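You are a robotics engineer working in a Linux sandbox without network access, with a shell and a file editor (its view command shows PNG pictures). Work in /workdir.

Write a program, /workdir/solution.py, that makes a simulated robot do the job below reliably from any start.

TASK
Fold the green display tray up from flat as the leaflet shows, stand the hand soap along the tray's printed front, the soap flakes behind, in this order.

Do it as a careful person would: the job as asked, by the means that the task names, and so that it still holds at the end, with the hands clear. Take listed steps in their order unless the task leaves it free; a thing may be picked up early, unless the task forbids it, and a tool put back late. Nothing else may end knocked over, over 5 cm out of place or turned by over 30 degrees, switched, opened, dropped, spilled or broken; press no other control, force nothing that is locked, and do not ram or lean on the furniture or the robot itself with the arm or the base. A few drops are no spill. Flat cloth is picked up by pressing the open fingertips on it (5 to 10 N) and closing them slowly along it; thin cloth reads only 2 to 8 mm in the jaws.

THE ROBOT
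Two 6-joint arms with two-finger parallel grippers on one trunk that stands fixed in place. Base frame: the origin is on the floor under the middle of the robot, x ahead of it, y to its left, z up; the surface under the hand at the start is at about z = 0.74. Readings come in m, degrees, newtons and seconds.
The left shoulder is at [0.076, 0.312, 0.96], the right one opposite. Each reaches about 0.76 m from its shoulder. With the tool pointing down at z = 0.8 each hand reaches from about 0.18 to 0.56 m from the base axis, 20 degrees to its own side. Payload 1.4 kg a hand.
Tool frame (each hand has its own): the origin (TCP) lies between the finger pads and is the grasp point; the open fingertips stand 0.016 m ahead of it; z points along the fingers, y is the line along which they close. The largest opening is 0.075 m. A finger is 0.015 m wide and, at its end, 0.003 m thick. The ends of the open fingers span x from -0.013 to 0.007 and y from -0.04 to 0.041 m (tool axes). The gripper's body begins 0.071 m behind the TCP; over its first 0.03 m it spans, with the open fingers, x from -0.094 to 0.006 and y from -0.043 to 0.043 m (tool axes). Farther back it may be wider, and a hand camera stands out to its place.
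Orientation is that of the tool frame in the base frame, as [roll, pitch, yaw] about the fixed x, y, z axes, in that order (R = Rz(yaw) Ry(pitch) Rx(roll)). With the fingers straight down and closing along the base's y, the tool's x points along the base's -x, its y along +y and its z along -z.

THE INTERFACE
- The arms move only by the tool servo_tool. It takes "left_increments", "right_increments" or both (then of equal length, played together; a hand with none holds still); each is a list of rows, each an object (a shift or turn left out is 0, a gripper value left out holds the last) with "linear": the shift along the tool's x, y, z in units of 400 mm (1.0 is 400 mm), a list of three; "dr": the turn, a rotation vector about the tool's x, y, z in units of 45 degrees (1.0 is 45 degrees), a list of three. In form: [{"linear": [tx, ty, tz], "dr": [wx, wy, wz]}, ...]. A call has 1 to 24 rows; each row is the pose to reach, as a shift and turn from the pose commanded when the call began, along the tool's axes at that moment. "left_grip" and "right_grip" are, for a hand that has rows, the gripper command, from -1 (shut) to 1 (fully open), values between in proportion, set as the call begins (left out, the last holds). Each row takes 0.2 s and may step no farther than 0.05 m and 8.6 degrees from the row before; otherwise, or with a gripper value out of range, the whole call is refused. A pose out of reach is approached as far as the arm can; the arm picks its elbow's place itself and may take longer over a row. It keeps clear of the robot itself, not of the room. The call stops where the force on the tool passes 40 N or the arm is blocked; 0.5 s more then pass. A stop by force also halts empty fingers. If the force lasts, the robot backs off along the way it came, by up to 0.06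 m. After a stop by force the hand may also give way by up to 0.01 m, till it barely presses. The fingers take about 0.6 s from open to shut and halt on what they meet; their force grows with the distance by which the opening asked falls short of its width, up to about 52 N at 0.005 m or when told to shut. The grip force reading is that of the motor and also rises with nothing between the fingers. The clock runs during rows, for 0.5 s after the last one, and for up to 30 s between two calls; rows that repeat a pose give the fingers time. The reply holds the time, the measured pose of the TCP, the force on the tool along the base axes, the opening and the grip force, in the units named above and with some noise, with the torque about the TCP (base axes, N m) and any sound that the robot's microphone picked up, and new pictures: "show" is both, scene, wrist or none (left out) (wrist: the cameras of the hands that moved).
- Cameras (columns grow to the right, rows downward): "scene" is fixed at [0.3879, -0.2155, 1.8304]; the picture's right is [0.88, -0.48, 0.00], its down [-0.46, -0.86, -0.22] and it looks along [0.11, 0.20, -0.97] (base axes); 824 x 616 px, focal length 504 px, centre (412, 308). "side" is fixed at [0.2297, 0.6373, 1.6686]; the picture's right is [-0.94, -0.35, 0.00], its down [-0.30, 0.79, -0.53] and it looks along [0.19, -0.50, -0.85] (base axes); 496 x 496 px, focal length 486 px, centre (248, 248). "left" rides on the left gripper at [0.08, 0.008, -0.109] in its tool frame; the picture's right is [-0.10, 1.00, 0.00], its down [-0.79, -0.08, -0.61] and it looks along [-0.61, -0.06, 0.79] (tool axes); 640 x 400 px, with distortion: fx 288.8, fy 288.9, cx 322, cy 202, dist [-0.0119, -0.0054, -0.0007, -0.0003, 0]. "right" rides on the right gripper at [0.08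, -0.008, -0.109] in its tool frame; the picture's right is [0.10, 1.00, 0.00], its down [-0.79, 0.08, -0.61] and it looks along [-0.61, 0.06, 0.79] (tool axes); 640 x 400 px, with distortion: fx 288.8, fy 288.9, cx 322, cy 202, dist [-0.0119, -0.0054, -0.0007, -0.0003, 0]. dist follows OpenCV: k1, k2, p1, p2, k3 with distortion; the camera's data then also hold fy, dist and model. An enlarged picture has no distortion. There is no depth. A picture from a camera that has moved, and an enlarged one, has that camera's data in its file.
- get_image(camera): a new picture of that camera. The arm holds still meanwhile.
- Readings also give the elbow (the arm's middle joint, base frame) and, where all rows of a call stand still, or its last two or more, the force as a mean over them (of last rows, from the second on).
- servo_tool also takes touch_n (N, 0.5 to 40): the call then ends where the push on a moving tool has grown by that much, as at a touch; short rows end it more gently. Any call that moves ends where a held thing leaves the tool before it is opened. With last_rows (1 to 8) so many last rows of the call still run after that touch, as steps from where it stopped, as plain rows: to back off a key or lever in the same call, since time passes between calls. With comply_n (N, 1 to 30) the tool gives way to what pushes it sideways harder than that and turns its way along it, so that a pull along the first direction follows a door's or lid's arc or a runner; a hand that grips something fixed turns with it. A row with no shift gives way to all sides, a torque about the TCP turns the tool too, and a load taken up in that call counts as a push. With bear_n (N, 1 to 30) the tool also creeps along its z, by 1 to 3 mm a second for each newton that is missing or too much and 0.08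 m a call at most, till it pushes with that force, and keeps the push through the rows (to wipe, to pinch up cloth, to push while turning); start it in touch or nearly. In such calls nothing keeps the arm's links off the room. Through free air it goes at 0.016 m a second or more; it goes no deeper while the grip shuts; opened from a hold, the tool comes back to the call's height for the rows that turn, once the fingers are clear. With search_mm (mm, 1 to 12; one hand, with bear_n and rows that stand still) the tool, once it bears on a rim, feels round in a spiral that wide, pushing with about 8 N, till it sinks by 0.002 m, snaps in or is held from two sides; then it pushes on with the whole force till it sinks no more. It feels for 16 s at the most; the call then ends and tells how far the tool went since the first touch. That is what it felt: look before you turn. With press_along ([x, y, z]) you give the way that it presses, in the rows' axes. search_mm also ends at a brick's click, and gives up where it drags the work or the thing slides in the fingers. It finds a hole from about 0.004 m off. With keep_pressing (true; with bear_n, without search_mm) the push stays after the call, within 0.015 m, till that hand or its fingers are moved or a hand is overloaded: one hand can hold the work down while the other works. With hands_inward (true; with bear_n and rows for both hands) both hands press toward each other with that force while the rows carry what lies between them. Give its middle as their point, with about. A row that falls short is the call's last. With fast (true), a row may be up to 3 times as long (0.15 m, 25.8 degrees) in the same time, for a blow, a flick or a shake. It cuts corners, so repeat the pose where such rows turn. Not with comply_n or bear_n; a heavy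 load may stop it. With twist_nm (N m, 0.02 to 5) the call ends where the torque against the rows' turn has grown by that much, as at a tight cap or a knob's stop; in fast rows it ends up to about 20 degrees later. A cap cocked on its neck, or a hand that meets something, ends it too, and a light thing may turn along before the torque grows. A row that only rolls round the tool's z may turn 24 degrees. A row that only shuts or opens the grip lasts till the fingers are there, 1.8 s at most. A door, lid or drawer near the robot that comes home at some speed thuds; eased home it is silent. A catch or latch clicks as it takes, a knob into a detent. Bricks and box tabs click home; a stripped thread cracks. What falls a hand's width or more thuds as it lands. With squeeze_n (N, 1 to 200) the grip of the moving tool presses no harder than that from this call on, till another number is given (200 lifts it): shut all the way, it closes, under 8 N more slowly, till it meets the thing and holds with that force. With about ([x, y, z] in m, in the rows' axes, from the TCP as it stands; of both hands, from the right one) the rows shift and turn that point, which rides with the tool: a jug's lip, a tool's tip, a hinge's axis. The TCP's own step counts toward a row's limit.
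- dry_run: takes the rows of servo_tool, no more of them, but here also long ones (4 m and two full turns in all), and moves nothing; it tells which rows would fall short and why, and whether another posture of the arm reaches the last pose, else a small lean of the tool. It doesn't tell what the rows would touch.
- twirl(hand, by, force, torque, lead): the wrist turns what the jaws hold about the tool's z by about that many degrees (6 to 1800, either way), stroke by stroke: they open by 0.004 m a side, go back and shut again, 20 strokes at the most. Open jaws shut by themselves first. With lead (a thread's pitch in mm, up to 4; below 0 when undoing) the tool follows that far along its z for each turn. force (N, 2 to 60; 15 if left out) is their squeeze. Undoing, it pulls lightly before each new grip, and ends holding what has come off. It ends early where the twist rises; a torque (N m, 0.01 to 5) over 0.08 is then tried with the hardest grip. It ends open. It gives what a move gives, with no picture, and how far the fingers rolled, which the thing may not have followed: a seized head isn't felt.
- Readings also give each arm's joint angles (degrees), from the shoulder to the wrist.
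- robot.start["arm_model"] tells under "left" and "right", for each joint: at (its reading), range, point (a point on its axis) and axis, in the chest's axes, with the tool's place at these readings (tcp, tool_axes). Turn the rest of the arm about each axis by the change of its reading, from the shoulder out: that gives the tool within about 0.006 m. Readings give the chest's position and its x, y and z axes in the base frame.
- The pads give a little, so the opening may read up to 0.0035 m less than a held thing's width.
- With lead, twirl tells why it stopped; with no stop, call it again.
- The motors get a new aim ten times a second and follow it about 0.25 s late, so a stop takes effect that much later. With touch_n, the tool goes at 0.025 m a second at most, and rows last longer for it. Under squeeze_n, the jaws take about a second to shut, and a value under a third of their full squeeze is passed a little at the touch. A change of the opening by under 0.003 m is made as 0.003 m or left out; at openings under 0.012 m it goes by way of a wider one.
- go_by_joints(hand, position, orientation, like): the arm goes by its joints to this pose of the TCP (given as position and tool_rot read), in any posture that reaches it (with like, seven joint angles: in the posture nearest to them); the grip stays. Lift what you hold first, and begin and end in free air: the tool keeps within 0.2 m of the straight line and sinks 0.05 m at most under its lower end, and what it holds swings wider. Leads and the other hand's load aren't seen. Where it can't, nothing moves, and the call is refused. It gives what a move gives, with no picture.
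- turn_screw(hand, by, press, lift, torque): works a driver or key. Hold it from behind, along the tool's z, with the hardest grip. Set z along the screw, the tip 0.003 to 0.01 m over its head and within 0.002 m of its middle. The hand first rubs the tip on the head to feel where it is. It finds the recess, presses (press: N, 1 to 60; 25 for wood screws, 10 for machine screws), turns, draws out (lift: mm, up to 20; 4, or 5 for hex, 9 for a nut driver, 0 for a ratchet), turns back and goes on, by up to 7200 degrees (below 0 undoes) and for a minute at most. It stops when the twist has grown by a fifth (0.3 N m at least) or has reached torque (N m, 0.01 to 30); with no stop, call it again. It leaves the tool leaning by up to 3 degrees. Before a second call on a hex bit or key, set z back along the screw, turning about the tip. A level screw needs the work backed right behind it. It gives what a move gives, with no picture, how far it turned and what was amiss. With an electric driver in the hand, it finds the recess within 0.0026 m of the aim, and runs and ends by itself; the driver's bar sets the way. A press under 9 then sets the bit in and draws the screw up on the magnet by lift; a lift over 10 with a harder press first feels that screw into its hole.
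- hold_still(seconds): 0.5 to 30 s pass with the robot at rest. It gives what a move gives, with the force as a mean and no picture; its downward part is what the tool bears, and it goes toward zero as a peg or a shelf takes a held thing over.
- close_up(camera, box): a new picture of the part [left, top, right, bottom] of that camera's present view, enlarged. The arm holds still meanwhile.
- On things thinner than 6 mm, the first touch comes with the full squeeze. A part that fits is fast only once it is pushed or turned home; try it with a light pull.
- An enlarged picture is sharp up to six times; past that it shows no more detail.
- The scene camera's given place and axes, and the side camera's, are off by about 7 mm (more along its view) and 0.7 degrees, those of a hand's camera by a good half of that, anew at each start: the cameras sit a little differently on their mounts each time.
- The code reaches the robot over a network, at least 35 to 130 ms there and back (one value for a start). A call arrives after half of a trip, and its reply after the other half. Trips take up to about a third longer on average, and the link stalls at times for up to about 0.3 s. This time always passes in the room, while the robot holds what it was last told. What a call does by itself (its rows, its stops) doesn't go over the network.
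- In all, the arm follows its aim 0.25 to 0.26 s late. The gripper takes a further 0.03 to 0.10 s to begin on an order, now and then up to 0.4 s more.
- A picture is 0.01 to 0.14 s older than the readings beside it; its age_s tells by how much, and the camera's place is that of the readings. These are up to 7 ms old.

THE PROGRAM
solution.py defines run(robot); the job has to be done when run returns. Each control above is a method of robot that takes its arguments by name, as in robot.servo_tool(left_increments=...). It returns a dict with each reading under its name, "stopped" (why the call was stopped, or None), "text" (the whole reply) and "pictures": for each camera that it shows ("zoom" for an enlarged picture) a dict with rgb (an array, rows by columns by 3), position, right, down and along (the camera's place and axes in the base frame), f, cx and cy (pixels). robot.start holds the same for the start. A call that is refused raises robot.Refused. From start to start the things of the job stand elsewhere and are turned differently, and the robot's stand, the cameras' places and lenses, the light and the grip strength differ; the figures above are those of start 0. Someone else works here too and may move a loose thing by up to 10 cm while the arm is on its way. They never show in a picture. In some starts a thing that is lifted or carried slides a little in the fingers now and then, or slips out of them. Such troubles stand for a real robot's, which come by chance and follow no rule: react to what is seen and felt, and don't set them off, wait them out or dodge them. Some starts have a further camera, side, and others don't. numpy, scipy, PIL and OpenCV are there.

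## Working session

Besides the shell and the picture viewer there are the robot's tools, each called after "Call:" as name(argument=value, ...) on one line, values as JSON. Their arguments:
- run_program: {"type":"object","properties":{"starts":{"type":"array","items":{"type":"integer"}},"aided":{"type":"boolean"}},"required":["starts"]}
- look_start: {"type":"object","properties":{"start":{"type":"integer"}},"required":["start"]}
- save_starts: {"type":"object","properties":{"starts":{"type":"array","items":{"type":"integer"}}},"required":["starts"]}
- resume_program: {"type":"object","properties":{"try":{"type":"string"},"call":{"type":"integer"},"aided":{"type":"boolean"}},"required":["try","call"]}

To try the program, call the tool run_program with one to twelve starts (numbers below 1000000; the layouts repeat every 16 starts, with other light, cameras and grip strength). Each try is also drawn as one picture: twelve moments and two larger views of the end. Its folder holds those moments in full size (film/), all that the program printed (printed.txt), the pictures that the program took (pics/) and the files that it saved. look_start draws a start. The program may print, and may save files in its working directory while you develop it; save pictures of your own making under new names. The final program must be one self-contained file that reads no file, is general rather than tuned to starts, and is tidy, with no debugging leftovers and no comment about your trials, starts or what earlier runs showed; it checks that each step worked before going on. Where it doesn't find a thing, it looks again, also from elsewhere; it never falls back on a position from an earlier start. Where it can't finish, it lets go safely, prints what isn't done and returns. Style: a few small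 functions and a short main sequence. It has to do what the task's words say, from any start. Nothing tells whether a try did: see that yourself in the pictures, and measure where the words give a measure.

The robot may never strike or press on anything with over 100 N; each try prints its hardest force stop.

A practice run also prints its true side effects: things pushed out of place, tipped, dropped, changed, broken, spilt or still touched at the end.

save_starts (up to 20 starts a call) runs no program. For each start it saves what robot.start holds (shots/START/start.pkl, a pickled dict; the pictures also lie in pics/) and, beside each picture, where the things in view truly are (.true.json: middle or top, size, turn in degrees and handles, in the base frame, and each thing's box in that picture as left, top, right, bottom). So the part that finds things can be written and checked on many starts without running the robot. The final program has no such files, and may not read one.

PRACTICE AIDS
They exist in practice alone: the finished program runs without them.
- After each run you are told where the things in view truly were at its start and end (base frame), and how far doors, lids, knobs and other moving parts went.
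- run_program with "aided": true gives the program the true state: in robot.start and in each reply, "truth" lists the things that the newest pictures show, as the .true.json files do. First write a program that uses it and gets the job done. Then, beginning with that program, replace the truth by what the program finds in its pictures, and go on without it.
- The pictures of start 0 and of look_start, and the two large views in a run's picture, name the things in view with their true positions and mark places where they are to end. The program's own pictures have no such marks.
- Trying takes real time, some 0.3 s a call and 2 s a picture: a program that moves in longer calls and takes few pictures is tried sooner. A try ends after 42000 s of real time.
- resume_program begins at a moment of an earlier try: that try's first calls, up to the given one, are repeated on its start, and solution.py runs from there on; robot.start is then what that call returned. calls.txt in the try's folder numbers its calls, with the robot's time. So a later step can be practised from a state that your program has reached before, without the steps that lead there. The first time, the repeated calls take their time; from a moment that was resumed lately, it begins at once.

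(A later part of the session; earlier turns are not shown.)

Call:
run_program(starts=[4], aided=true)

```text
start 4: the program ran to its end; ended at 68 s after 59 calls; force stops 0; side effects: soap tray is still touched; picture: runs/019_start4/film.png
truly, at the start (base frame, m): green display tray middle [0.468, 0.003, 0.741], turned -97.0 degrees; hand soap box middle [0.301, 0.236, 0.78], turned 67.0 degrees; hand soap box middle [0.482, 0.288, 0.78], turned 35.0 degrees; hand soap box middle [0.284, 0.132, 0.78], turned 69.0 degrees; soap flakes box middle [0.365, -0.47, 0.802], turned -25.0 degrees; soap flakes box middle [0.481, -0.441, 0.802], turned -108.0 degrees; green display tray right front ear middle [0.365, -0.117, 0.741], turned to 0.0 degrees (shut 90.0, open 0.0); green display tray left front ear middle [0.399, 0.145, 0.741], turned to 0.0 degrees (shut 90.0, open 0.0); green display tray front wall middle [0.38, 0.014, 0.741], turned to 0.0 degrees (shut 90.0, open 0.0); green display tray right inner wall middle [0.443, -0.19, 0.741], turned to 0.0 degrees (shut 90.0, open 0.0); green display tray right wall top middle [0.446, -0.161, 0.741], turned to 0.0 degrees (shut 90.0, open 0.0); green display tray right outer wall middle [0.45, -0.131, 0.741], turned to 0.0 degrees (shut 90.0, open 0.0); green display tray left outer wall middle [0.485, 0.137, 0.741], turned to 0.0 degrees (shut 90.0, open 0.0); green display tray left wall top middle [0.489, 0.166, 0.741], turned to 0.0 degrees (shut 90.0, open 0.0); green display tray left inner wall middle [0.493, 0.195, 0.741], turned to 0.0 degrees (shut 90.0, open 0.0); green display tray right back ear middle [0.537, -0.139, 0.741], turned to 0.0 degrees (shut 90.0, open 0.0)
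truly, at the end (base frame, m): green display tray middle [0.469, 0.001, 0.741], turned -97.0 degrees; hand soap box middle [0.301, 0.236, 0.78], turned 67.0 degrees; hand soap box middle [0.482, 0.288, 0.78], turned 35.0 degrees; hand soap box middle [0.284, 0.132, 0.78], turned 69.0 degrees; soap flakes box middle [0.365, -0.47, 0.802], turned -25.0 degrees; soap flakes box middle [0.481, -0.441, 0.802], turned -108.0 degrees; green display tray front wall middle [0.381, 0.012, 0.742], turned to 0.5 degrees (shut 90.0, open 0.0); green display tray back wall middle [0.556, -0.01, 0.742], turned to 0.0 degrees (shut 90.0, open 0.0); green display tray left outer wall middle [0.485, 0.135, 0.742], turned to 0.1 degrees (shut 90.0, open 0.0); green display tray right front ear middle [0.367, -0.12, 0.742], turned to 0.0 degrees (shut 90.0, open 0.0); green display tray left back ear middle [0.571, 0.121, 0.742], turned to 0.0 degrees (shut 90.0, open 0.0); green display tray left wall top middle [0.489, 0.164, 0.742], turned to -0.0 degrees (shut 90.0, open 0.0); green display tray right outer wall middle [0.452, -0.133, 0.742], turned to 0.0 degrees (shut 90.0, open 0.0); green display tray left front ear middle [0.399, 0.142, 0.742], turned to 0.0 degrees (shut 90.0, open 0.0); green display tray left inner wall middle [0.493, 0.194, 0.742], turned to -0.0 degrees (shut 90.0, open 0.0); green display tray right wall top middle [0.449, -0.163, 0.742], turned to -0.0 degrees (shut 90.0, open 0.0)
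truly, parts that move: green display tray right front ear turns from 90 (shut) to 0 (open) degrees: 0 at the start, 0 to 0 on the way, 0 at the end; green display tray left front ear turns from 90 (shut) to 0 (open) degrees: 0 at the start, 0 to 0 on the way, 0 at the end; green display tray front wall turns from 90 (shut) to 0 (open) degrees: 0 at the start, 0 to 5.2 on the way, 0.5 at the end; green display tray right inner wall turns from 90 (shut) to 0 (open) degrees: 0 at the start, 0 to 0 on the way, 0 at the end; green display tray right wall top turns from 90 (shut) to 0 (open) degrees: 0 at the start, 0 to 0 on the way, -0 at the end; green display tray right outer wall turns from 90 (shut) to 0 (open) degrees: 0 at the start, 0 to 0 on the way, 0 at the end; green display tray left outer wall turns from 90 (shut) to 0 (open) degrees: 0 at the start, 0 to 0.1 on the way, 0.1 at the end; green display tray left wall top turns from 90 (shut) to 0 (open) degrees: 0 at the start, 0 to 0 on the way, -0 at the end
tilt 28 f 6 pitch 0: down out 60.9 z 2.9 in out 45.2 z 3.0 up out 44.7 z 4.2 [0.0] up out 43.9 z 6.2 [1.5] up out 21.8 z 26.1 [1.1] 
tilt 20 f 6 pitch 0: down out 61.5 z 2.2 in out 46.9 z 2.6 up out 46.3 z 3.4 [1.1] up out 46.2 z 3.9 [1.4] up out 46.0 z 7.3 [4.8] 
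tilt 14 f 6 pitch 0: down out 60.5 z 2.4 in out 46.8 z 2.5 up out 46.2 z 3.5 [0.7] up out 46.2 z 4.1 [1.3] up out 46.1 z 7.0 [4.4] 
tilt 7 f 6 pitch 0: down out 60.0 z 2.2 in out 46.9 z 2.5 up out 46.1 z 3.4 [0.8] up out 45.9 z 5.0 [2.4] up out 46.2 z 6.8 [4.1] 
tilt 14 f 6 pitch -8: down out 60.6 z 1.3 in out 46.6 z 1.6 up out 45.9 z 3.9 [2.1] up out 45.8 z 4.4 [2.5] up out 45.7 z 7.1 [5.2] 
tilt 14 f 6 pitch 8: down out 59.0 z 4.3 STOP  ['right hand oarm can: row 2 (row 2: the arm would meet the other arm; short by 0.011 m and 2.0 degrees)']
in out 55.3 z 4.7 STOP  ['right hand oarm can: row 1 (row 1: the arm would meet the other arm; short by 0.022 m and 4.0 degrees)']
up out 55.3 z 4.7 [0.5] STOP  ['right hand oarm can: row 1 (row 1: the arm would meet the other arm; short by 0.023 m and 4.0 degrees)']
up out 55.2 z 4.7 [0.5] STOP  ['right hand oarm can: row 1 (row 1: the arm would meet the other arm; short by 0.035 m and 6.0 degrees)']
up out 55.2 z 4.7 [0.5]
```

```bash
cd /workdir; ls; ls dev runs; cat dev/lib1.py
```

```text
dev
pics
runs
shots
solution.py
start0
v
dev:
an1.py
an2.py
e1.py
e2.py
e3.py
e4.py
geo.py
lib0.py
lib1.py
mont.py

runs:
002_start8
003_start9
004_start9
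005_start9
006_start4
007_start4
008_start4
009_start4
010_start4
011_start4
012_start11
013_start4
014_start4
015_start4
016_start4
017_start4
018_start4
019_start4
import time
import cv2
import numpy as np
from scipy.spatial.transform import Rotation as Rot
np.set_printoptions(precision=4, suppress=True, linewidth=200)
X, Y, Z = np.eye(3)
HANDS=('left','right')
def unit(v):
    v=np.asarray(v,float); return v/np.linalg.norm(v)
def rot(axis,deg):
    return cv2.Rodrigues(unit(axis)*np.radians(deg))[0]
def pose(R,p):
    T=np.eye(4); T[:3,:3]=R; T[:3,3]=p; return T
def inv(T):
    return pose(T[:3,:3].T,-T[:3,:3].T@T[:3,3])
def rvec(R): return Rot.from_matrix(R).as_rotvec()
def app(T,p): return np.asarray(p,float)@T[:3,:3].T+T[:3,3]
def shifted(T,d):
    T=T.copy(); T[:3,3]+=d; return T
def blend(A,B,s):
    return pose(A[:3,:3]@cv2.Rodrigues(rvec(A[:3,:3].T@B[:3,:3])*s)[0],A[:3,3]+(B[:3,3]-A[:3,3])*s)
def apart(A,B):
    return np.linalg.norm(A[:3,3]-B[:3,3]),np.degrees(np.linalg.norm(rvec(A[:3,:3].T@B[:3,:3])))
DOWN=np.diag([-1.,1,-1])
USED=[0,1,3,4,5,6]
STIFF=np.array([70,70,70,10,10,10.])*np.pi/180
SLACK=np.array([0.3,1.1,0.65,0.7,0.9,0.9])
class Arm:
    def __init__(s,start,hand):
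        m=start['arm_model'][hand]; k=USED; s.name=hand
        C=pose(np.array(start['chest axes']).T,start['chest position'])
        s.at=np.array(m['at'])[k]; s.lim=np.array(m['range'])[k]
        s.pt=app(C,np.array(m['point'])[k])
        s.ax=np.array([unit(a) for a in np.array(m['axis'])[k]@C[:3,:3].T])
        U,_,Vt=np.linalg.svd(np.array(m['tool_axes']).T)
        s.T0=C@pose(U@Vt,m['tcp'])
        s.read(start); s.aim=s.q.copy(); s.cmd=s.fk(s.q); s.side=np.zeros(6); s.push=np.zeros(3); s.bias=np.zeros(6); s.qc=s.q.copy()
    def read(s,r):
        h=s.name
        s.T=pose(Rot.from_euler('xyz',r[h+'_tool_rot'],degrees=True).as_matrix(),r[h+'_position'])
        s.q=np.array(r[h+'_joint angles'])[USED]; s.F=np.array(r.get(h+'_mean force',r[h+'_contact_force'])); s.width=r[h+'_grip_width']
    def chain(s,q):
        T=np.eye(4); P=[];A=[]
        for p,a,d in zip(s.pt,s.ax,np.radians(q-s.at)):
            P.append(T[:3,:3]@p+T[:3,3]); A.append(T[:3,:3]@a)
            R=cv2.Rodrigues(a*d)[0]; T=T@pose(R,p-R@p)
        return T@s.T0,np.array(P),np.array(A)
    def fk(s,q): return s.chain(q)[0]
    def ik(s,T,q,it=60):
        q=np.array(q,float)
        for _ in range(it):
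            F,P,A=s.chain(q)
            e=np.r_[T[:3,3]-F[:3,3],0.2*cv2.Rodrigues(T[:3,:3]@F[:3,:3].T)[0].ravel()]
            if np.linalg.norm(e)<5e-5: break
            J=np.r_[np.cross(A,F[:3,3]-P).T,0.2*A.T]
            dq=np.degrees(J.T@np.linalg.solve(J@J.T+1e-4*np.eye(6),e))
            q=np.clip(q+dq*min(1,20/np.abs(dq).max()),s.lim[:,0]+1,s.lim[:,1]-1)
        return q,np.linalg.norm(e)
    def margin(s,q): return np.minimum(q-s.lim[:,0],s.lim[:,1]-q).min()
    def command(s,q,push):
        s.side=np.clip(s.side+(q-s.aim)/0.1,-1,1); s.aim=q; s.push=push
        F,P,A=s.chain(q)
        tau=np.cross(A,F[:3,3]+0.014*F[:3,2]-P)@push
        s.qc=np.clip(q+SLACK*s.side+s.bias+tau/STIFF,s.lim[:,0]+.3,s.lim[:,1]-.3)
        return s.fk(s.qc)
class Bot:
    def __init__(s,robot):
        s.r=robot; s.last=robot.start
        s.arm={h:Arm(robot.start,h) for h in HANDS}; s.L=s.arm['left']; s.R=s.arm['right']
    def call(s,name,**k):
        r=getattr(s.r,name)(**k)
        if 'left_position' in r:
            s.last=r
            for a in s.arm.values(): a.read(r)
        return r
    def sync(s,h,T):
        a=s.arm[h]; q,e=a.ik(T,a.q,200); T=a.fk(q)
        s.call('go_by_joints',hand=h,position=T[:3,3].tolist(),orientation=Rot.from_matrix(T[:3,:3]).as_euler('xyz',degrees=True).tolist(),like=np.insert(q,2,0).tolist())
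        a.cmd=T; a.qc=q; a.aim=a.q.copy(); a.side=np.clip((q-a.q)/SLACK,-1,1); a.push=np.zeros(3)
    def play(s,qs,pushes={},hold=1,show=None,**k):
        rows={}
        for h,Q in qs.items():
            a=s.arm[h]; f0=a.push; f1=np.asarray(pushes.get(h,f0),float)
            rows[h]=[a.command(q,f0+(f1-f0)*(i+1)/len(Q)) for i,q in enumerate(Q)]
        n=max(len(v) for v in rows.values())+hold
        fine={h:[] for h in rows}; prev={h:s.arm[h].cmd for h in rows}
        for i in range(n):
            nx={h:v[min(i,len(v)-1)] for h,v in rows.items()}
            m=int(max(1,np.ceil(max(max(np.array(apart(prev[h],nx[h]))/[0.048,8.3]) for h in rows))))
            for h in rows: fine[h]+=[blend(prev[h],nx[h],(j+1)/m) for j in range(m)]
            prev=nx
        N=len(fine[h])
        for i in range(0,N,24):
            a=dict(k)
            for h in fine:
                D=[inv(s.arm[h].cmd)@T for T in fine[h][i:i+24]]
                a[h+'_increments']=[{'linear':(d[:3,3]/0.4).tolist(),'dr':(np.degrees(rvec(d[:3,:3]))/45).tolist()} for d in D]
            if show and i+24>=N: a['show']=show
            r=s.call('servo_tool',**a)
            short=[l for l in r['text'].split('\n') if 'out of reach' in l]
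            if r['stopped'] or short:
                print('STOP',(r['stopped'] or '')[:70],[x[:12]+x[50:170] for x in short])
                for h in fine:
                    a=s.arm[h]; a.cmd=a.T.copy(); a.aim=a.q.copy(); a.side*=0; a.push=np.zeros(3)
                return r
            for h in fine: s.arm[h].cmd=fine[h][i:i+24][-1]
        return r
    def move(s,step=0.02,astep=7,push=None,**k):
        paths={h:k.pop(h) for h in HANDS if h in k}
        paths={h:[p] if isinstance(p,np.ndarray) or p is None else list(p) for h,p in paths.items()}
        prev={h:s.arm[h].fk(s.arm[h].aim) for h in paths}; qs={h:[s.arm[h].aim] for h in paths}
        nmin=k.pop('n',1); worst=0
        for i in range(max(len(p) for p in paths.values())):
            nx={h:p[min(i,len(p)-1)] for h,p in paths.items()}
            nx={h:prev[h] if T is None else T for h,T in nx.items()}
            n=int(max(nmin,np.ceil(max(max(np.array(apart(prev[h],nx[h]))/[step,astep]) for h in paths)-1e-6)))
            for h in paths:
                for j in range(n):
                    q,e=s.arm[h].ik(blend(prev[h],nx[h],(j+1)/n),qs[h][-1]); qs[h].append(q)
                worst=max(worst,e)
            prev=nx
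        if worst>2e-3: print('IK!%.3f'%worst,end=' ')
        if push is not None and not isinstance(push,dict): push={h:push for h in paths}
        return s.play({h:q[1:] for h,q in qs.items()},push or {},**k)
    def go(s,h,T,q0=None,**k):
        a=s.arm[h]; qb,e=a.ik(T,a.aim if q0 is None else q0,200)
        if e>1e-3: print('IK',h,'%.4f'%e,qb.round())
        n=max(1,int(np.abs(qb-a.aim).max()/6))
        return s.play({h:[a.aim+(qb-a.aim)*i/n for i in range(1,n+1)]},{h:np.zeros(3)},**k)
    def state(s,h,tag=''):
        a=s.arm[h]; C=a.fk(a.aim)
        print(tag,h[0],'p',a.T[:3,3],'err',((a.T-C)[:3,3]*1000).round(1),'dq',(a.q-a.aim).round(1),'F',a.F.round(1))
def project(cam,P):
    d=np.asarray(P,float)-cam['position']
    x,y,z=d@cam['right'],d@cam['down'],d@cam['along']
    return np.stack([cam['cx']+cam['f']*x/z,cam['cy']+cam['f']*y/z],-1)
def tr(r):
    t=r['truth']; return t['things'] if isinstance(t,dict) else t
def truth(b):
    return tr(b.r.get_image(camera='scene'))
def angles(t,tag='',only=None):
    s=[]; head=''
    for x in t:
        if 'now' in x:
            n=''.join(w[0] for w in x['name'].split()[3:]).upper()
            if abs(x['now'])>=0.5: s.append(n+'=%.0f'%x['now'])
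        elif x['name']=='green display tray': head=str(x['centre'])+' yaw %s tilt %s'%(x['yaw'],x['tilt'])
    print(tag,head,' '.join(sorted(s)))
def tray_frame(t):
    x=[x for x in t if x['name']=='green display tray'][0]
    yaw=(x['yaw']+180)%180-90
    return pose(rot(Z,yaw),[x['centre'][0],x['centre'][1],0.74])
```

```bash
cd /workdir; cat dev/e2.py; cat dev/lib0.py | sed -n 1,200p; cat shots/0/pics/000_scene.true.json | head -c 5000
```

```text
def run(robot):
    b=Bot(robot)
    t=tr(robot.start)
    F=tray_frame(t)
    W=lambda R,p: F@pose(R,p)
    RL=rot(X,-35)@rot(Y,-10)@DOWN
    b.sync('right',pose(DOWN,[0.35,-0.25,0.95]))
    b.sync('left',W(RL,[0.02,0.03,0.2]))
    b.move(left=W(RL,[0.02,0.03,0.04]),left_grip=-1)
    b.move(left=W(RL,[0.02,0.03,0.018]),step=0.005)
    b.move(left=None,push=-17*Z-3*X,n=2,hold=3)
    h='right'; a=b.R
    def lift(hinge,d,L,tilt,sgn,f,pitch):
        F=tray_frame(truth(b)); W=lambda R,p: F@pose(R,p)
        hinge=np.array(hinge); ax=np.cross(Z,-d)
        y=-d*sgn; R0=rot(ax,-tilt)@np.c_[np.cross(y,-Z),y,-Z]@rot(Y,pitch)
        tip=np.array([0,-0.038*sgn,0.016])
        at=lambda p,R=R0: W(R,np.array(p)-R@tip)
        rad=lambda th: d*np.cos(np.radians(th))+Z*np.sin(np.radians(th))
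        arc=lambda th,r: hinge+r*rad(th)
        def show(tag):
            p=app(inv(F)@a.T,tip)-hinge; print(tag,'out %.1f z %.1f'%(p@d*1000,p[2]*1000),end=' ')
        print('tilt',tilt,'f',f,'pitch',pitch,end=': ')
        b.go(h,at(arc(0,L+0.006)+0.05*Z))
        b.move(right=at(arc(0,L+0.006)+0.01*Z))
        b.move(right=at(arc(0,L+0.006)),step=0.004,push=-3*Z); show('down')
        b.move(right=at(arc(0,L-0.004)),n=3,push=-2*Z-f*d); show('in')
        ok=False
        for z in (0.005,0.010,0.016):
            r=b.move(right=at(arc(0,L-0.004)+z*Z),n=2,push=-f*d,show='both'); show('up'); w=[x['now'] for x in tr(r) if x['name'].endswith('front wall')]; print(w,end=' ')
        print()
        b.move(right=at(arc(0,L+0.02)+0.04*Z),push=0*Z)
        return w and w[0]>6
    for tilt,f,pitch in ((28,6,0),(20,6,0),(14,6,0),(7,6,0),(14,6,-8),(14,6,8)):
        lift([-0.0615,-0.04,0],-X,0.052,tilt,-1,f,pitch)
import time
import cv2
import numpy as np
from scipy.spatial.transform import Rotation as Rot
np.set_printoptions(precision=4, suppress=True, linewidth=200)
X, Y, Z = np.eye(3)
def unit(v):
    v=np.asarray(v,float); return v/np.linalg.norm(v)
def rot(axis,deg):
    return Rot.from_rotvec(unit(axis)*np.radians(deg)).as_matrix()
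def pose(R,p):
    T=np.eye(4); T[:3,:3]=R; T[:3,3]=p; return T
def inv(T):
    return pose(T[:3,:3].T,-T[:3,:3].T@T[:3,3])
def rvec(R): return Rot.from_matrix(R).as_rotvec()
def rpy(R): return Rot.from_matrix(R).as_euler('xyz',degrees=True)
DOWN=np.diag([-1.,1,-1])
class Kin:
    def __init__(s,start,hand):
        m=start['arm_model'][hand]; k=[0,1,3,4,5,6]
        C=pose(np.array(start['chest axes']).T,start['chest position'])
        s.at=np.array(m['at'])[k]; s.lim=np.array(m['range'])[k]
        s.pt=np.array(m['point'])[k]@C[:3,:3].T+C[:3,3]
        s.ax=np.array([unit(a) for a in np.array(m['axis'])[k]@C[:3,:3].T])
        U,_,Vt=np.linalg.svd(np.array(m['tool_axes']).T)
        s.T0=C@pose(U@Vt,m['tcp'])
    def chain(s,q):
        T=np.eye(4); P=[];A=[]
        for p,a,d in zip(s.pt,s.ax,np.radians(q-s.at)):
            P.append(T[:3,:3]@p+T[:3,3]); A.append(T[:3,:3]@a)
            R=cv2.Rodrigues(a*d)[0]; T=T@pose(R,p-R@p)
        return T@s.T0,np.array(P),np.array(A)
    def fk(s,q): return s.chain(q)[0]
    def ik(s,T,q,it=60):
        q=np.array(q,float)
        for _ in range(it):
            F,P,A=s.chain(q)
            e=np.r_[T[:3,3]-F[:3,3],0.2*cv2.Rodrigues(T[:3,:3]@F[:3,:3].T)[0].ravel()]
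            if np.linalg.norm(e)<1e-4: break
            J=np.r_[np.cross(A,F[:3,3]-P).T,0.2*A.T]
            dq=np.degrees(J.T@np.linalg.solve(J@J.T+1e-4*np.eye(6),e))
            q=np.clip(q+dq*min(1,20/np.abs(dq).max()),s.lim[:,0],s.lim[:,1])
        return q,np.linalg.norm(e)
    def margin(s,q): return np.minimum(q-s.lim[:,0],s.lim[:,1]-q).min()
class Bot:
    def __init__(s,robot):
        s.r=robot; s.last=robot.start
        s.cmd={h:s.meas(h) for h in('left','right')}
    def meas(s,h):
        return pose(Rot.from_euler('xyz',s.last[h+'_tool_rot'],degrees=True).as_matrix(),s.last[h+'_position'])
    def q(s,h): return np.array(s.last[h+'_joint angles'])[[0,1,3,4,5,6]]
    def call(s,name,**k):
        r=getattr(s.r,name)(**k)
        if 'left_position' in r: s.last=r
        return r
    def move(s,step=0.03,astep=7,hold=0,**k):
        paths={h:k.pop(h) for h in('left','right') if h in k}
        paths={h:[p] if isinstance(p,np.ndarray) else list(p) for h,p in paths.items()}
        rows={h:[] for h in paths}
        prev={h:s.cmd[h] for h in paths}
        for i in range(max(len(p) for p in paths.values())):
            nx={h:p[min(i,len(p)-1)] for h,p in paths.items()}
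            n=max(max(np.linalg.norm(nx[h][:3,3]-prev[h][:3,3])/step,np.degrees(np.linalg.norm(rvec(prev[h][:3,:3].T@nx[h][:3,:3])))/astep) for h in paths)
            n=max(1,int(np.ceil(n-1e-6)))
            for h in paths:
                a,b=prev[h],nx[h]; w=rvec(a[:3,:3].T@b[:3,:3])
                rows[h]+=[pose(a[:3,:3]@Rot.from_rotvec(w*j/n).as_matrix(),a[:3,3]+(b[:3,3]-a[:3,3])*j/n) for j in range(1,n+1)]
            prev=nx
        for h in rows: rows[h]+=[rows[h][-1]]*hold
        N=len(rows[h]); show=k.pop('show',None)
        for i in range(0,N,24):
            a=dict(k)
            for h in rows:
                D=[inv(s.cmd[h])@T for T in rows[h][i:i+24]]
                a[h+'_increments']=[{'linear':(d[:3,3]/0.4).tolist(),'dr':(np.degrees(rvec(d[:3,:3]))/45).tolist()} for d in D]
            if show and i+24>=N: a['show']=show
            r=s.call('servo_tool',**a)
            if r['stopped']:
                print('STOP',r['stopped'][:70]) if 'as was asked' not in r['stopped'] else 0
                for h in rows: s.cmd[h]=s.meas(h)
                return r
            for h in rows: s.cmd[h]=rows[h][i:i+24][-1]
        return r
    def state(s,h,tag=''):
        M=s.meas(h); C=s.cmd[h]
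        print(tag,h,'p',M[:3,3],'err mm',((M-C)[:3,3]*1000).round(1),'deg',np.degrees(rvec(M[:3,:3]@C[:3,:3].T)).round(1),'F',s.last[h+'_contact_force'],'w',s.last[h+'_grip_width'])
def project(cam,P):
    d=np.asarray(P,float)-cam['position']
    x,y,z=d@cam['right'],d@cam['down'],d@cam['along']
    return np.stack([cam['cx']+cam['f']*x/z,cam['cy']+cam['f']*y/z],-1)
def zoom(b,camname,P,half,name=None):
    cam=b.r.start['pictures'][camname]
    u,v=project(cam,P); w=half*cam['f']/((P-cam['position'])@cam['along'])
    H,W=cam['rgb'].shape[:2]; h=w*H/W
    u=np.clip(u,w,W-w); v=np.clip(v,h,H-h)
    r=b.r.close_up(camera=camname,box=[int(u-w),int(v-h),int(u+w),int(v+h)])
    if name: cv2.imwrite(name+'.png',r['pictures']['zoom']['rgb'][:,:,::-1])
    return r
def go(b,h,T,q0=None,**k):
    K=Kin(b.r.start,h) if not hasattr(b,'K') else b.K[h]
    qa=K.ik(b.cmd[h],b.q(h))[0]
    qb,e=K.ik(T,qa if q0 is None else q0,200)
    if e>1e-3: print('IK err',e,qb)
    n=max(1,int(np.abs(qb-qa).max()/6))
    Ts=[K.fk(qa+(qb-qa)*i/n) for i in range(1,n+1)]
    k.setdefault('step',0.045);k.setdefault('astep',8)
    return b.move(**{h:Ts},**k)
def truth(b,pic=True):
    r=b.r.get_image(camera='scene') if pic else b.r.start
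    t=r['truth']; t=t['things'] if isinstance(t,dict) else t
    return t
def angles(t,tag=''):
    s=[]
    for x in t:
        if 'now' in x: s.append(''.join(w[0] for w in x['name'].split()[3:]).upper()+'=%.0f'%x['now'])
        elif x['name']=='green display tray': s.insert(0,str(x['centre'])+' yaw %s tilt %s'%(x['yaw'],x['tilt']))
    print(tag,' '.join([s[0]]+sorted(s[1:])) if s else '')
def tray_frame(t):
    x=[x for x in t if x['name']=='green display tray'][0]
    yaw=(x['yaw']+180)%180-90
    return pose(rot(Z,yaw),[x['centre'][0],x['centre'][1],0.74])
def settle(b,h,T,n=3,tol=0.0015,**k):
    for i in range(n):
        M=b.meas(h); e=T[:3,3]-M[:3,3]
        if np.linalg.norm(e)<tol: break
        C=b.cmd[h].copy(); C[:3,3]+=e
        b.move(**{h:C},**k)
def shifted(T,d):
    T=T.copy(); T[:3,3]+=d; return T
def tr(r):
    t=r['truth']; return t['things'] if isinstance(t,dict) else t
def extra(r):
    skip=('time_s','left_pos','left_tool','left_contact','left_torque','left_grip','left_joint','left_elbow','right_pos','right_tool','right_contact','right_torque','right_grip','right_joint','right_elbow','chest','left joints','right joints','truth')
    return [l[:200] for l in r['text'].split('\n') if not l.startswith(skip)]
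{"time_s": 0.0, "things": [{"name": "green display tray", "centre": [0.485, 0.008, 0.741], "size": [0.216, 0.123, 0.003], "yaw": -120.0, "tilt": 0, "foot_top_z": [0.74, 0.743], "box": [378, 267, 433, 362]}, {"name": "hand soap box", "centre": [0.682, 0.291, 0.78], "size": [0.062, 0.052, 0.08], "yaw": 11.0, "tilt": 0, "foot_top_z": [0.74, 0.82], "box": [403, 142, 439, 190]}, {"name": "hand soap box", "centre": [0.484, 0.297, 0.78], "size": [0.062, 0.052, 0.08], "yaw": -78.0, "tilt": 0, "foot_top_z": [0.74, 0.82], "box": [324, 178, 363, 225]}, {"name": "hand soap box", "centre": [0.463, 0.451, 0.78], "size": [0.062, 0.052, 0.08], "yaw": 28.0, "tilt": 0, "foot_top_z": [0.74, 0.82], "box": [285, 128, 325, 176]}, {"name": "soap flakes box", "centre": [0.411, -0.279, 0.802], "size": [0.094, 0.056, 0.125], "yaw": 106.0, "tilt": 0, "foot_top_z": [0.74, 0.865], "box": [414, 420, 470, 478]}, {"name": "soap flakes box", "centre": [0.633, -0.306, 0.802], "size": [0.094, 0.056, 0.125], "yaw": 153.0, "tilt": 0, "foot_top_z": [0.74, 0.865], "box": [512, 388, 576, 420]}, {"name": "green display tray right front ear", "centre": [0.344, -0.063, 0.741], "handles": [[0.337, -0.085, 0.741]], "moves": "turns", "axis": [-0.87, 0.5, 0.0], "pivot": [0.356, -0.039, 0.741], "now": 0.0, "shut_open": [90.0, 0.0]}, {"name": "green display tray right wall top", "centre": [0.403, -0.135, 0.741], "moves": "turns", "axis": [-0.87, 0.5, 0.0], "pivot": [0.405, -0.132, 0.741], "now": 0.0, "shut_open": [90.0, 0.0], "box": [400, 386, 430, 390]}, {"name": "green display tray right inner wall", "centre": [0.389, -0.16, 0.741], "handles": [[0.38, -0.176, 0.741]], "moves": "turns", "axis": [-0.87, 0.5, 0.0], "pivot": [0.402, -0.138, 0.741], "now": 0.0, "shut_open": [90.0, 0.0], "box": [376, 389, 430, 415]}, {"name":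 "green display tray right outer wall", "centre": [0.418, -0.109, 0.741], "moves": "turns", "axis": [-0.87, 0.5, 0.0], "pivot": [0.432, -0.086, 0.741], "now": 0.0, "shut_open": [90.0, 0.0], "box": [375, 362, 432, 387]}, {"name": "green display tray front wall", "centre": [0.409, 0.052, 0.741], "moves": "turns", "axis": [0.5, 0.87, 0.0], "pivot": [0.432, 0.039, 0.741], "now": 0.0, "shut_open": [90.0, 0.0], "box": [354, 268, 379, 310]}, {"name": "green display tray right back ear", "centre": [0.495, -0.15, 0.741], "handles": [[0.481, -0.167, 0.741]], "moves": "turns", "axis": [-0.87, 0.5, 0.0], "pivot": [0.51, -0.127, 0.741], "now": 0.0, "shut_open": [90.0, 0.0], "box": [433, 361, 455, 388]}, {"name": "green display tray back wall", "centre": [0.562, -0.036, 0.741], "moves": "turns", "axis": [-0.5, -0.87, 0.0], "pivot": [0.539, -0.022, 0.741], "now": 0.0, "shut_open": [90.0, 0.0], "box": [432, 269, 456, 362]}, {"name": "green display tray left front ear", "centre": [0.476, 0.166, 0.741], "handles": [[0.49, 0.183, 0.741]], "moves": "turns", "axis": [0.87, -0.5, 0.0], "pivot": [0.46, 0.143, 0.741], "now": 0.0, "shut_open": [90.0, 0.0], "box": [357, 244, 378, 268]}, {"name": "green display tray left outer wall", "centre": [0.552, 0.125, 0.741], "moves": "turns", "axis": [0.87, -0.5, 0.0], "pivot": [0.539, 0.102, 0.741], "now": 0.0, "shut_open": [90.0, 0.0], "box": [378, 245, 433, 268]}, {"name": "green display tray left wall top", "centre": [0.567, 0.151, 0.741], "moves": "turns", "axis": [0.87, -0.5, 0.0], "pivot": [0.565, 0.148, 0.741], "now": 0.0, "shut_open": [90.0, 0.0], "box": [381, 242, 432, 246]}]}
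```

View /workdir/start0/pics/000_scene.png

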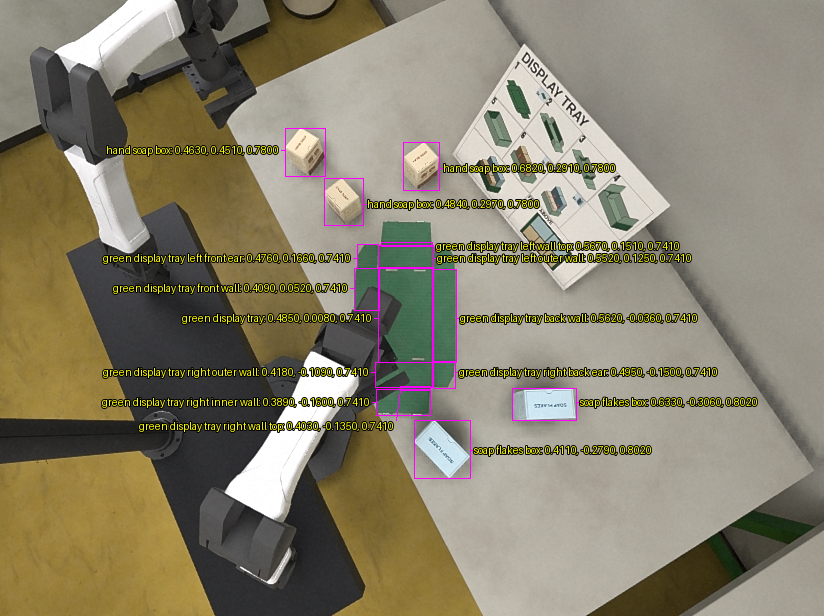

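```bash
cd /workdir; ls v; cat > dev/top.py <<'E'
import pickle,json,cv2,numpy as np
ims=[]
for s in range(16):
    st=pickle.load(open(f'shots/{s}/start.pkl','rb'))
    cam=st['pictures']['scene']
    xs=np.arange(0.85,0.0,-0.0025); ys=np.arange(0.62,-0.62,-0.0025)
    P=np.stack(np.broadcast_arrays(xs[:,None],ys[None,:],0.74),-1)
    d=P-cam['position']; z=d@cam['along']
    u=cam['cx']+cam['f']*(d@cam['right'])/z; v=cam['cy']+cam['f']*(d@cam['down'])/z
    im=cv2.remap(cam['rgb'][:,:,::-1],u.astype('f4'),v.astype('f4'),cv2.INTER_LINEAR)
    px=lambda p:(int((0.62-p[1])/0.0025),int((0.85-p[0])/0.0025))
    seen=set()
    for c in ('scene','side','left','right'):
        try: t=json.load(open(f'shots/{s}/pics/000_{c}.true.json'))['things']
        except Exception: continue
        for x in t:
            if 'size' in x and tuple(x['centre']) not in seen:
                seen.add(tuple(x['centre']))
                a=np.radians(x['yaw']); R=np.array([[np.cos(a),-np.sin(a)],[np.sin(a),np.cos(a)]])
                q=np.array([[1,1],[1,-1],[-1,-1],[-1,1]])*np.array(x['size'][:2])/2@R.T+x['centre'][:2]
                cv2.polylines(im,[np.array([px(p) for p in q])],True,(0,0,255),1)
                if s<2 or 'tray' in x['name']: print(s,x['name'],x['centre'],x['size'],x['yaw'])
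    for y in(.3,-.3): cv2.circle(im,px((.06,y)),int(.5/.0025),(255,0,0),1)
    q=np.array([[1,1],[1,-1],[-1,-1],[-1,1]])*[.114,.222]+[.38,0]
    cv2.polylines(im,[np.array([px(p) for p in q])],True,(0,255,255),1)
    cv2.putText(im,str(s),(5,25),0,0.9,(255,0,255),2)
    ims.append(im)
cv2.imwrite('v/top16.png',np.vstack([np.hstack(ims[i:i+4]) for i in range(0,16,4)]))
E
python3 dev/top.py
```

```text
a.png
b.png
0 green display tray [0.485, 0.008, 0.741] [0.216, 0.123, 0.003] -120.0
0 hand soap box [0.682, 0.291, 0.78] [0.062, 0.052, 0.08] 11.0
0 hand soap box [0.484, 0.297, 0.78] [0.062, 0.052, 0.08] -78.0
0 hand soap box [0.463, 0.451, 0.78] [0.062, 0.052, 0.08] 28.0
0 soap flakes box [0.411, -0.279, 0.802] [0.094, 0.056, 0.125] 106.0
0 soap flakes box [0.633, -0.306, 0.802] [0.094, 0.056, 0.125] 153.0
1 green display tray [0.293, 0.048, 0.741] [0.216, 0.123, 0.003] -138.0
1 hand soap box [0.245, 0.416, 0.78] [0.062, 0.052, 0.08] -104.0
1 hand soap box [0.329, 0.279, 0.78] [0.062, 0.052, 0.08] -4.0
1 hand soap box [0.534, 0.371, 0.78] [0.062, 0.052, 0.08] 176.0
1 soap flakes box [0.224, -0.219, 0.802] [0.094, 0.056, 0.125] -6.0
1 soap flakes box [0.421, -0.243, 0.802] [0.094, 0.056, 0.125] -35.0
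2 green display tray [0.398, -0.09, 0.741] [0.216, 0.123, 0.003] -134.0
3 green display tray [0.453, -0.136, 0.741] [0.216, 0.123, 0.003] 52.0
4 green display tray [0.468, 0.003, 0.741] [0.216, 0.123, 0.003] -97.0
5 green display tray [0.484, 0.096, 0.741] [0.216, 0.123, 0.003] -95.0
6 green display tray [0.416, 0.005, 0.741] [0.216, 0.123, 0.003] 102.0
7 green display tray [0.408, -0.085, 0.741] [0.216, 0.123, 0.003] 93.0
8 green display tray [0.489, -0.07, 0.741] [0.216, 0.123, 0.003] 89.0
9 green display tray [0.363, 0.035, 0.741] [0.216, 0.123, 0.003] -83.0
10 green display tray [0.355, 0.002, 0.741] [0.216, 0.123, 0.003] 105.0
11 green display tray [0.447, -0.097, 0.741] [0.216, 0.123, 0.003] 72.0
12 green display tray [0.451, -0.103, 0.741] [0.216, 0.123, 0.003] 107.0
13 green display tray [0.462, 0.059, 0.741] [0.216, 0.123, 0.003] -24.0
14 green display tray [0.359, 0.011, 0.741] [0.216, 0.123, 0.003] -83.0
15 green display tray [0.507, 0.066, 0.741] [0.216, 0.123, 0.003] -83.0
```

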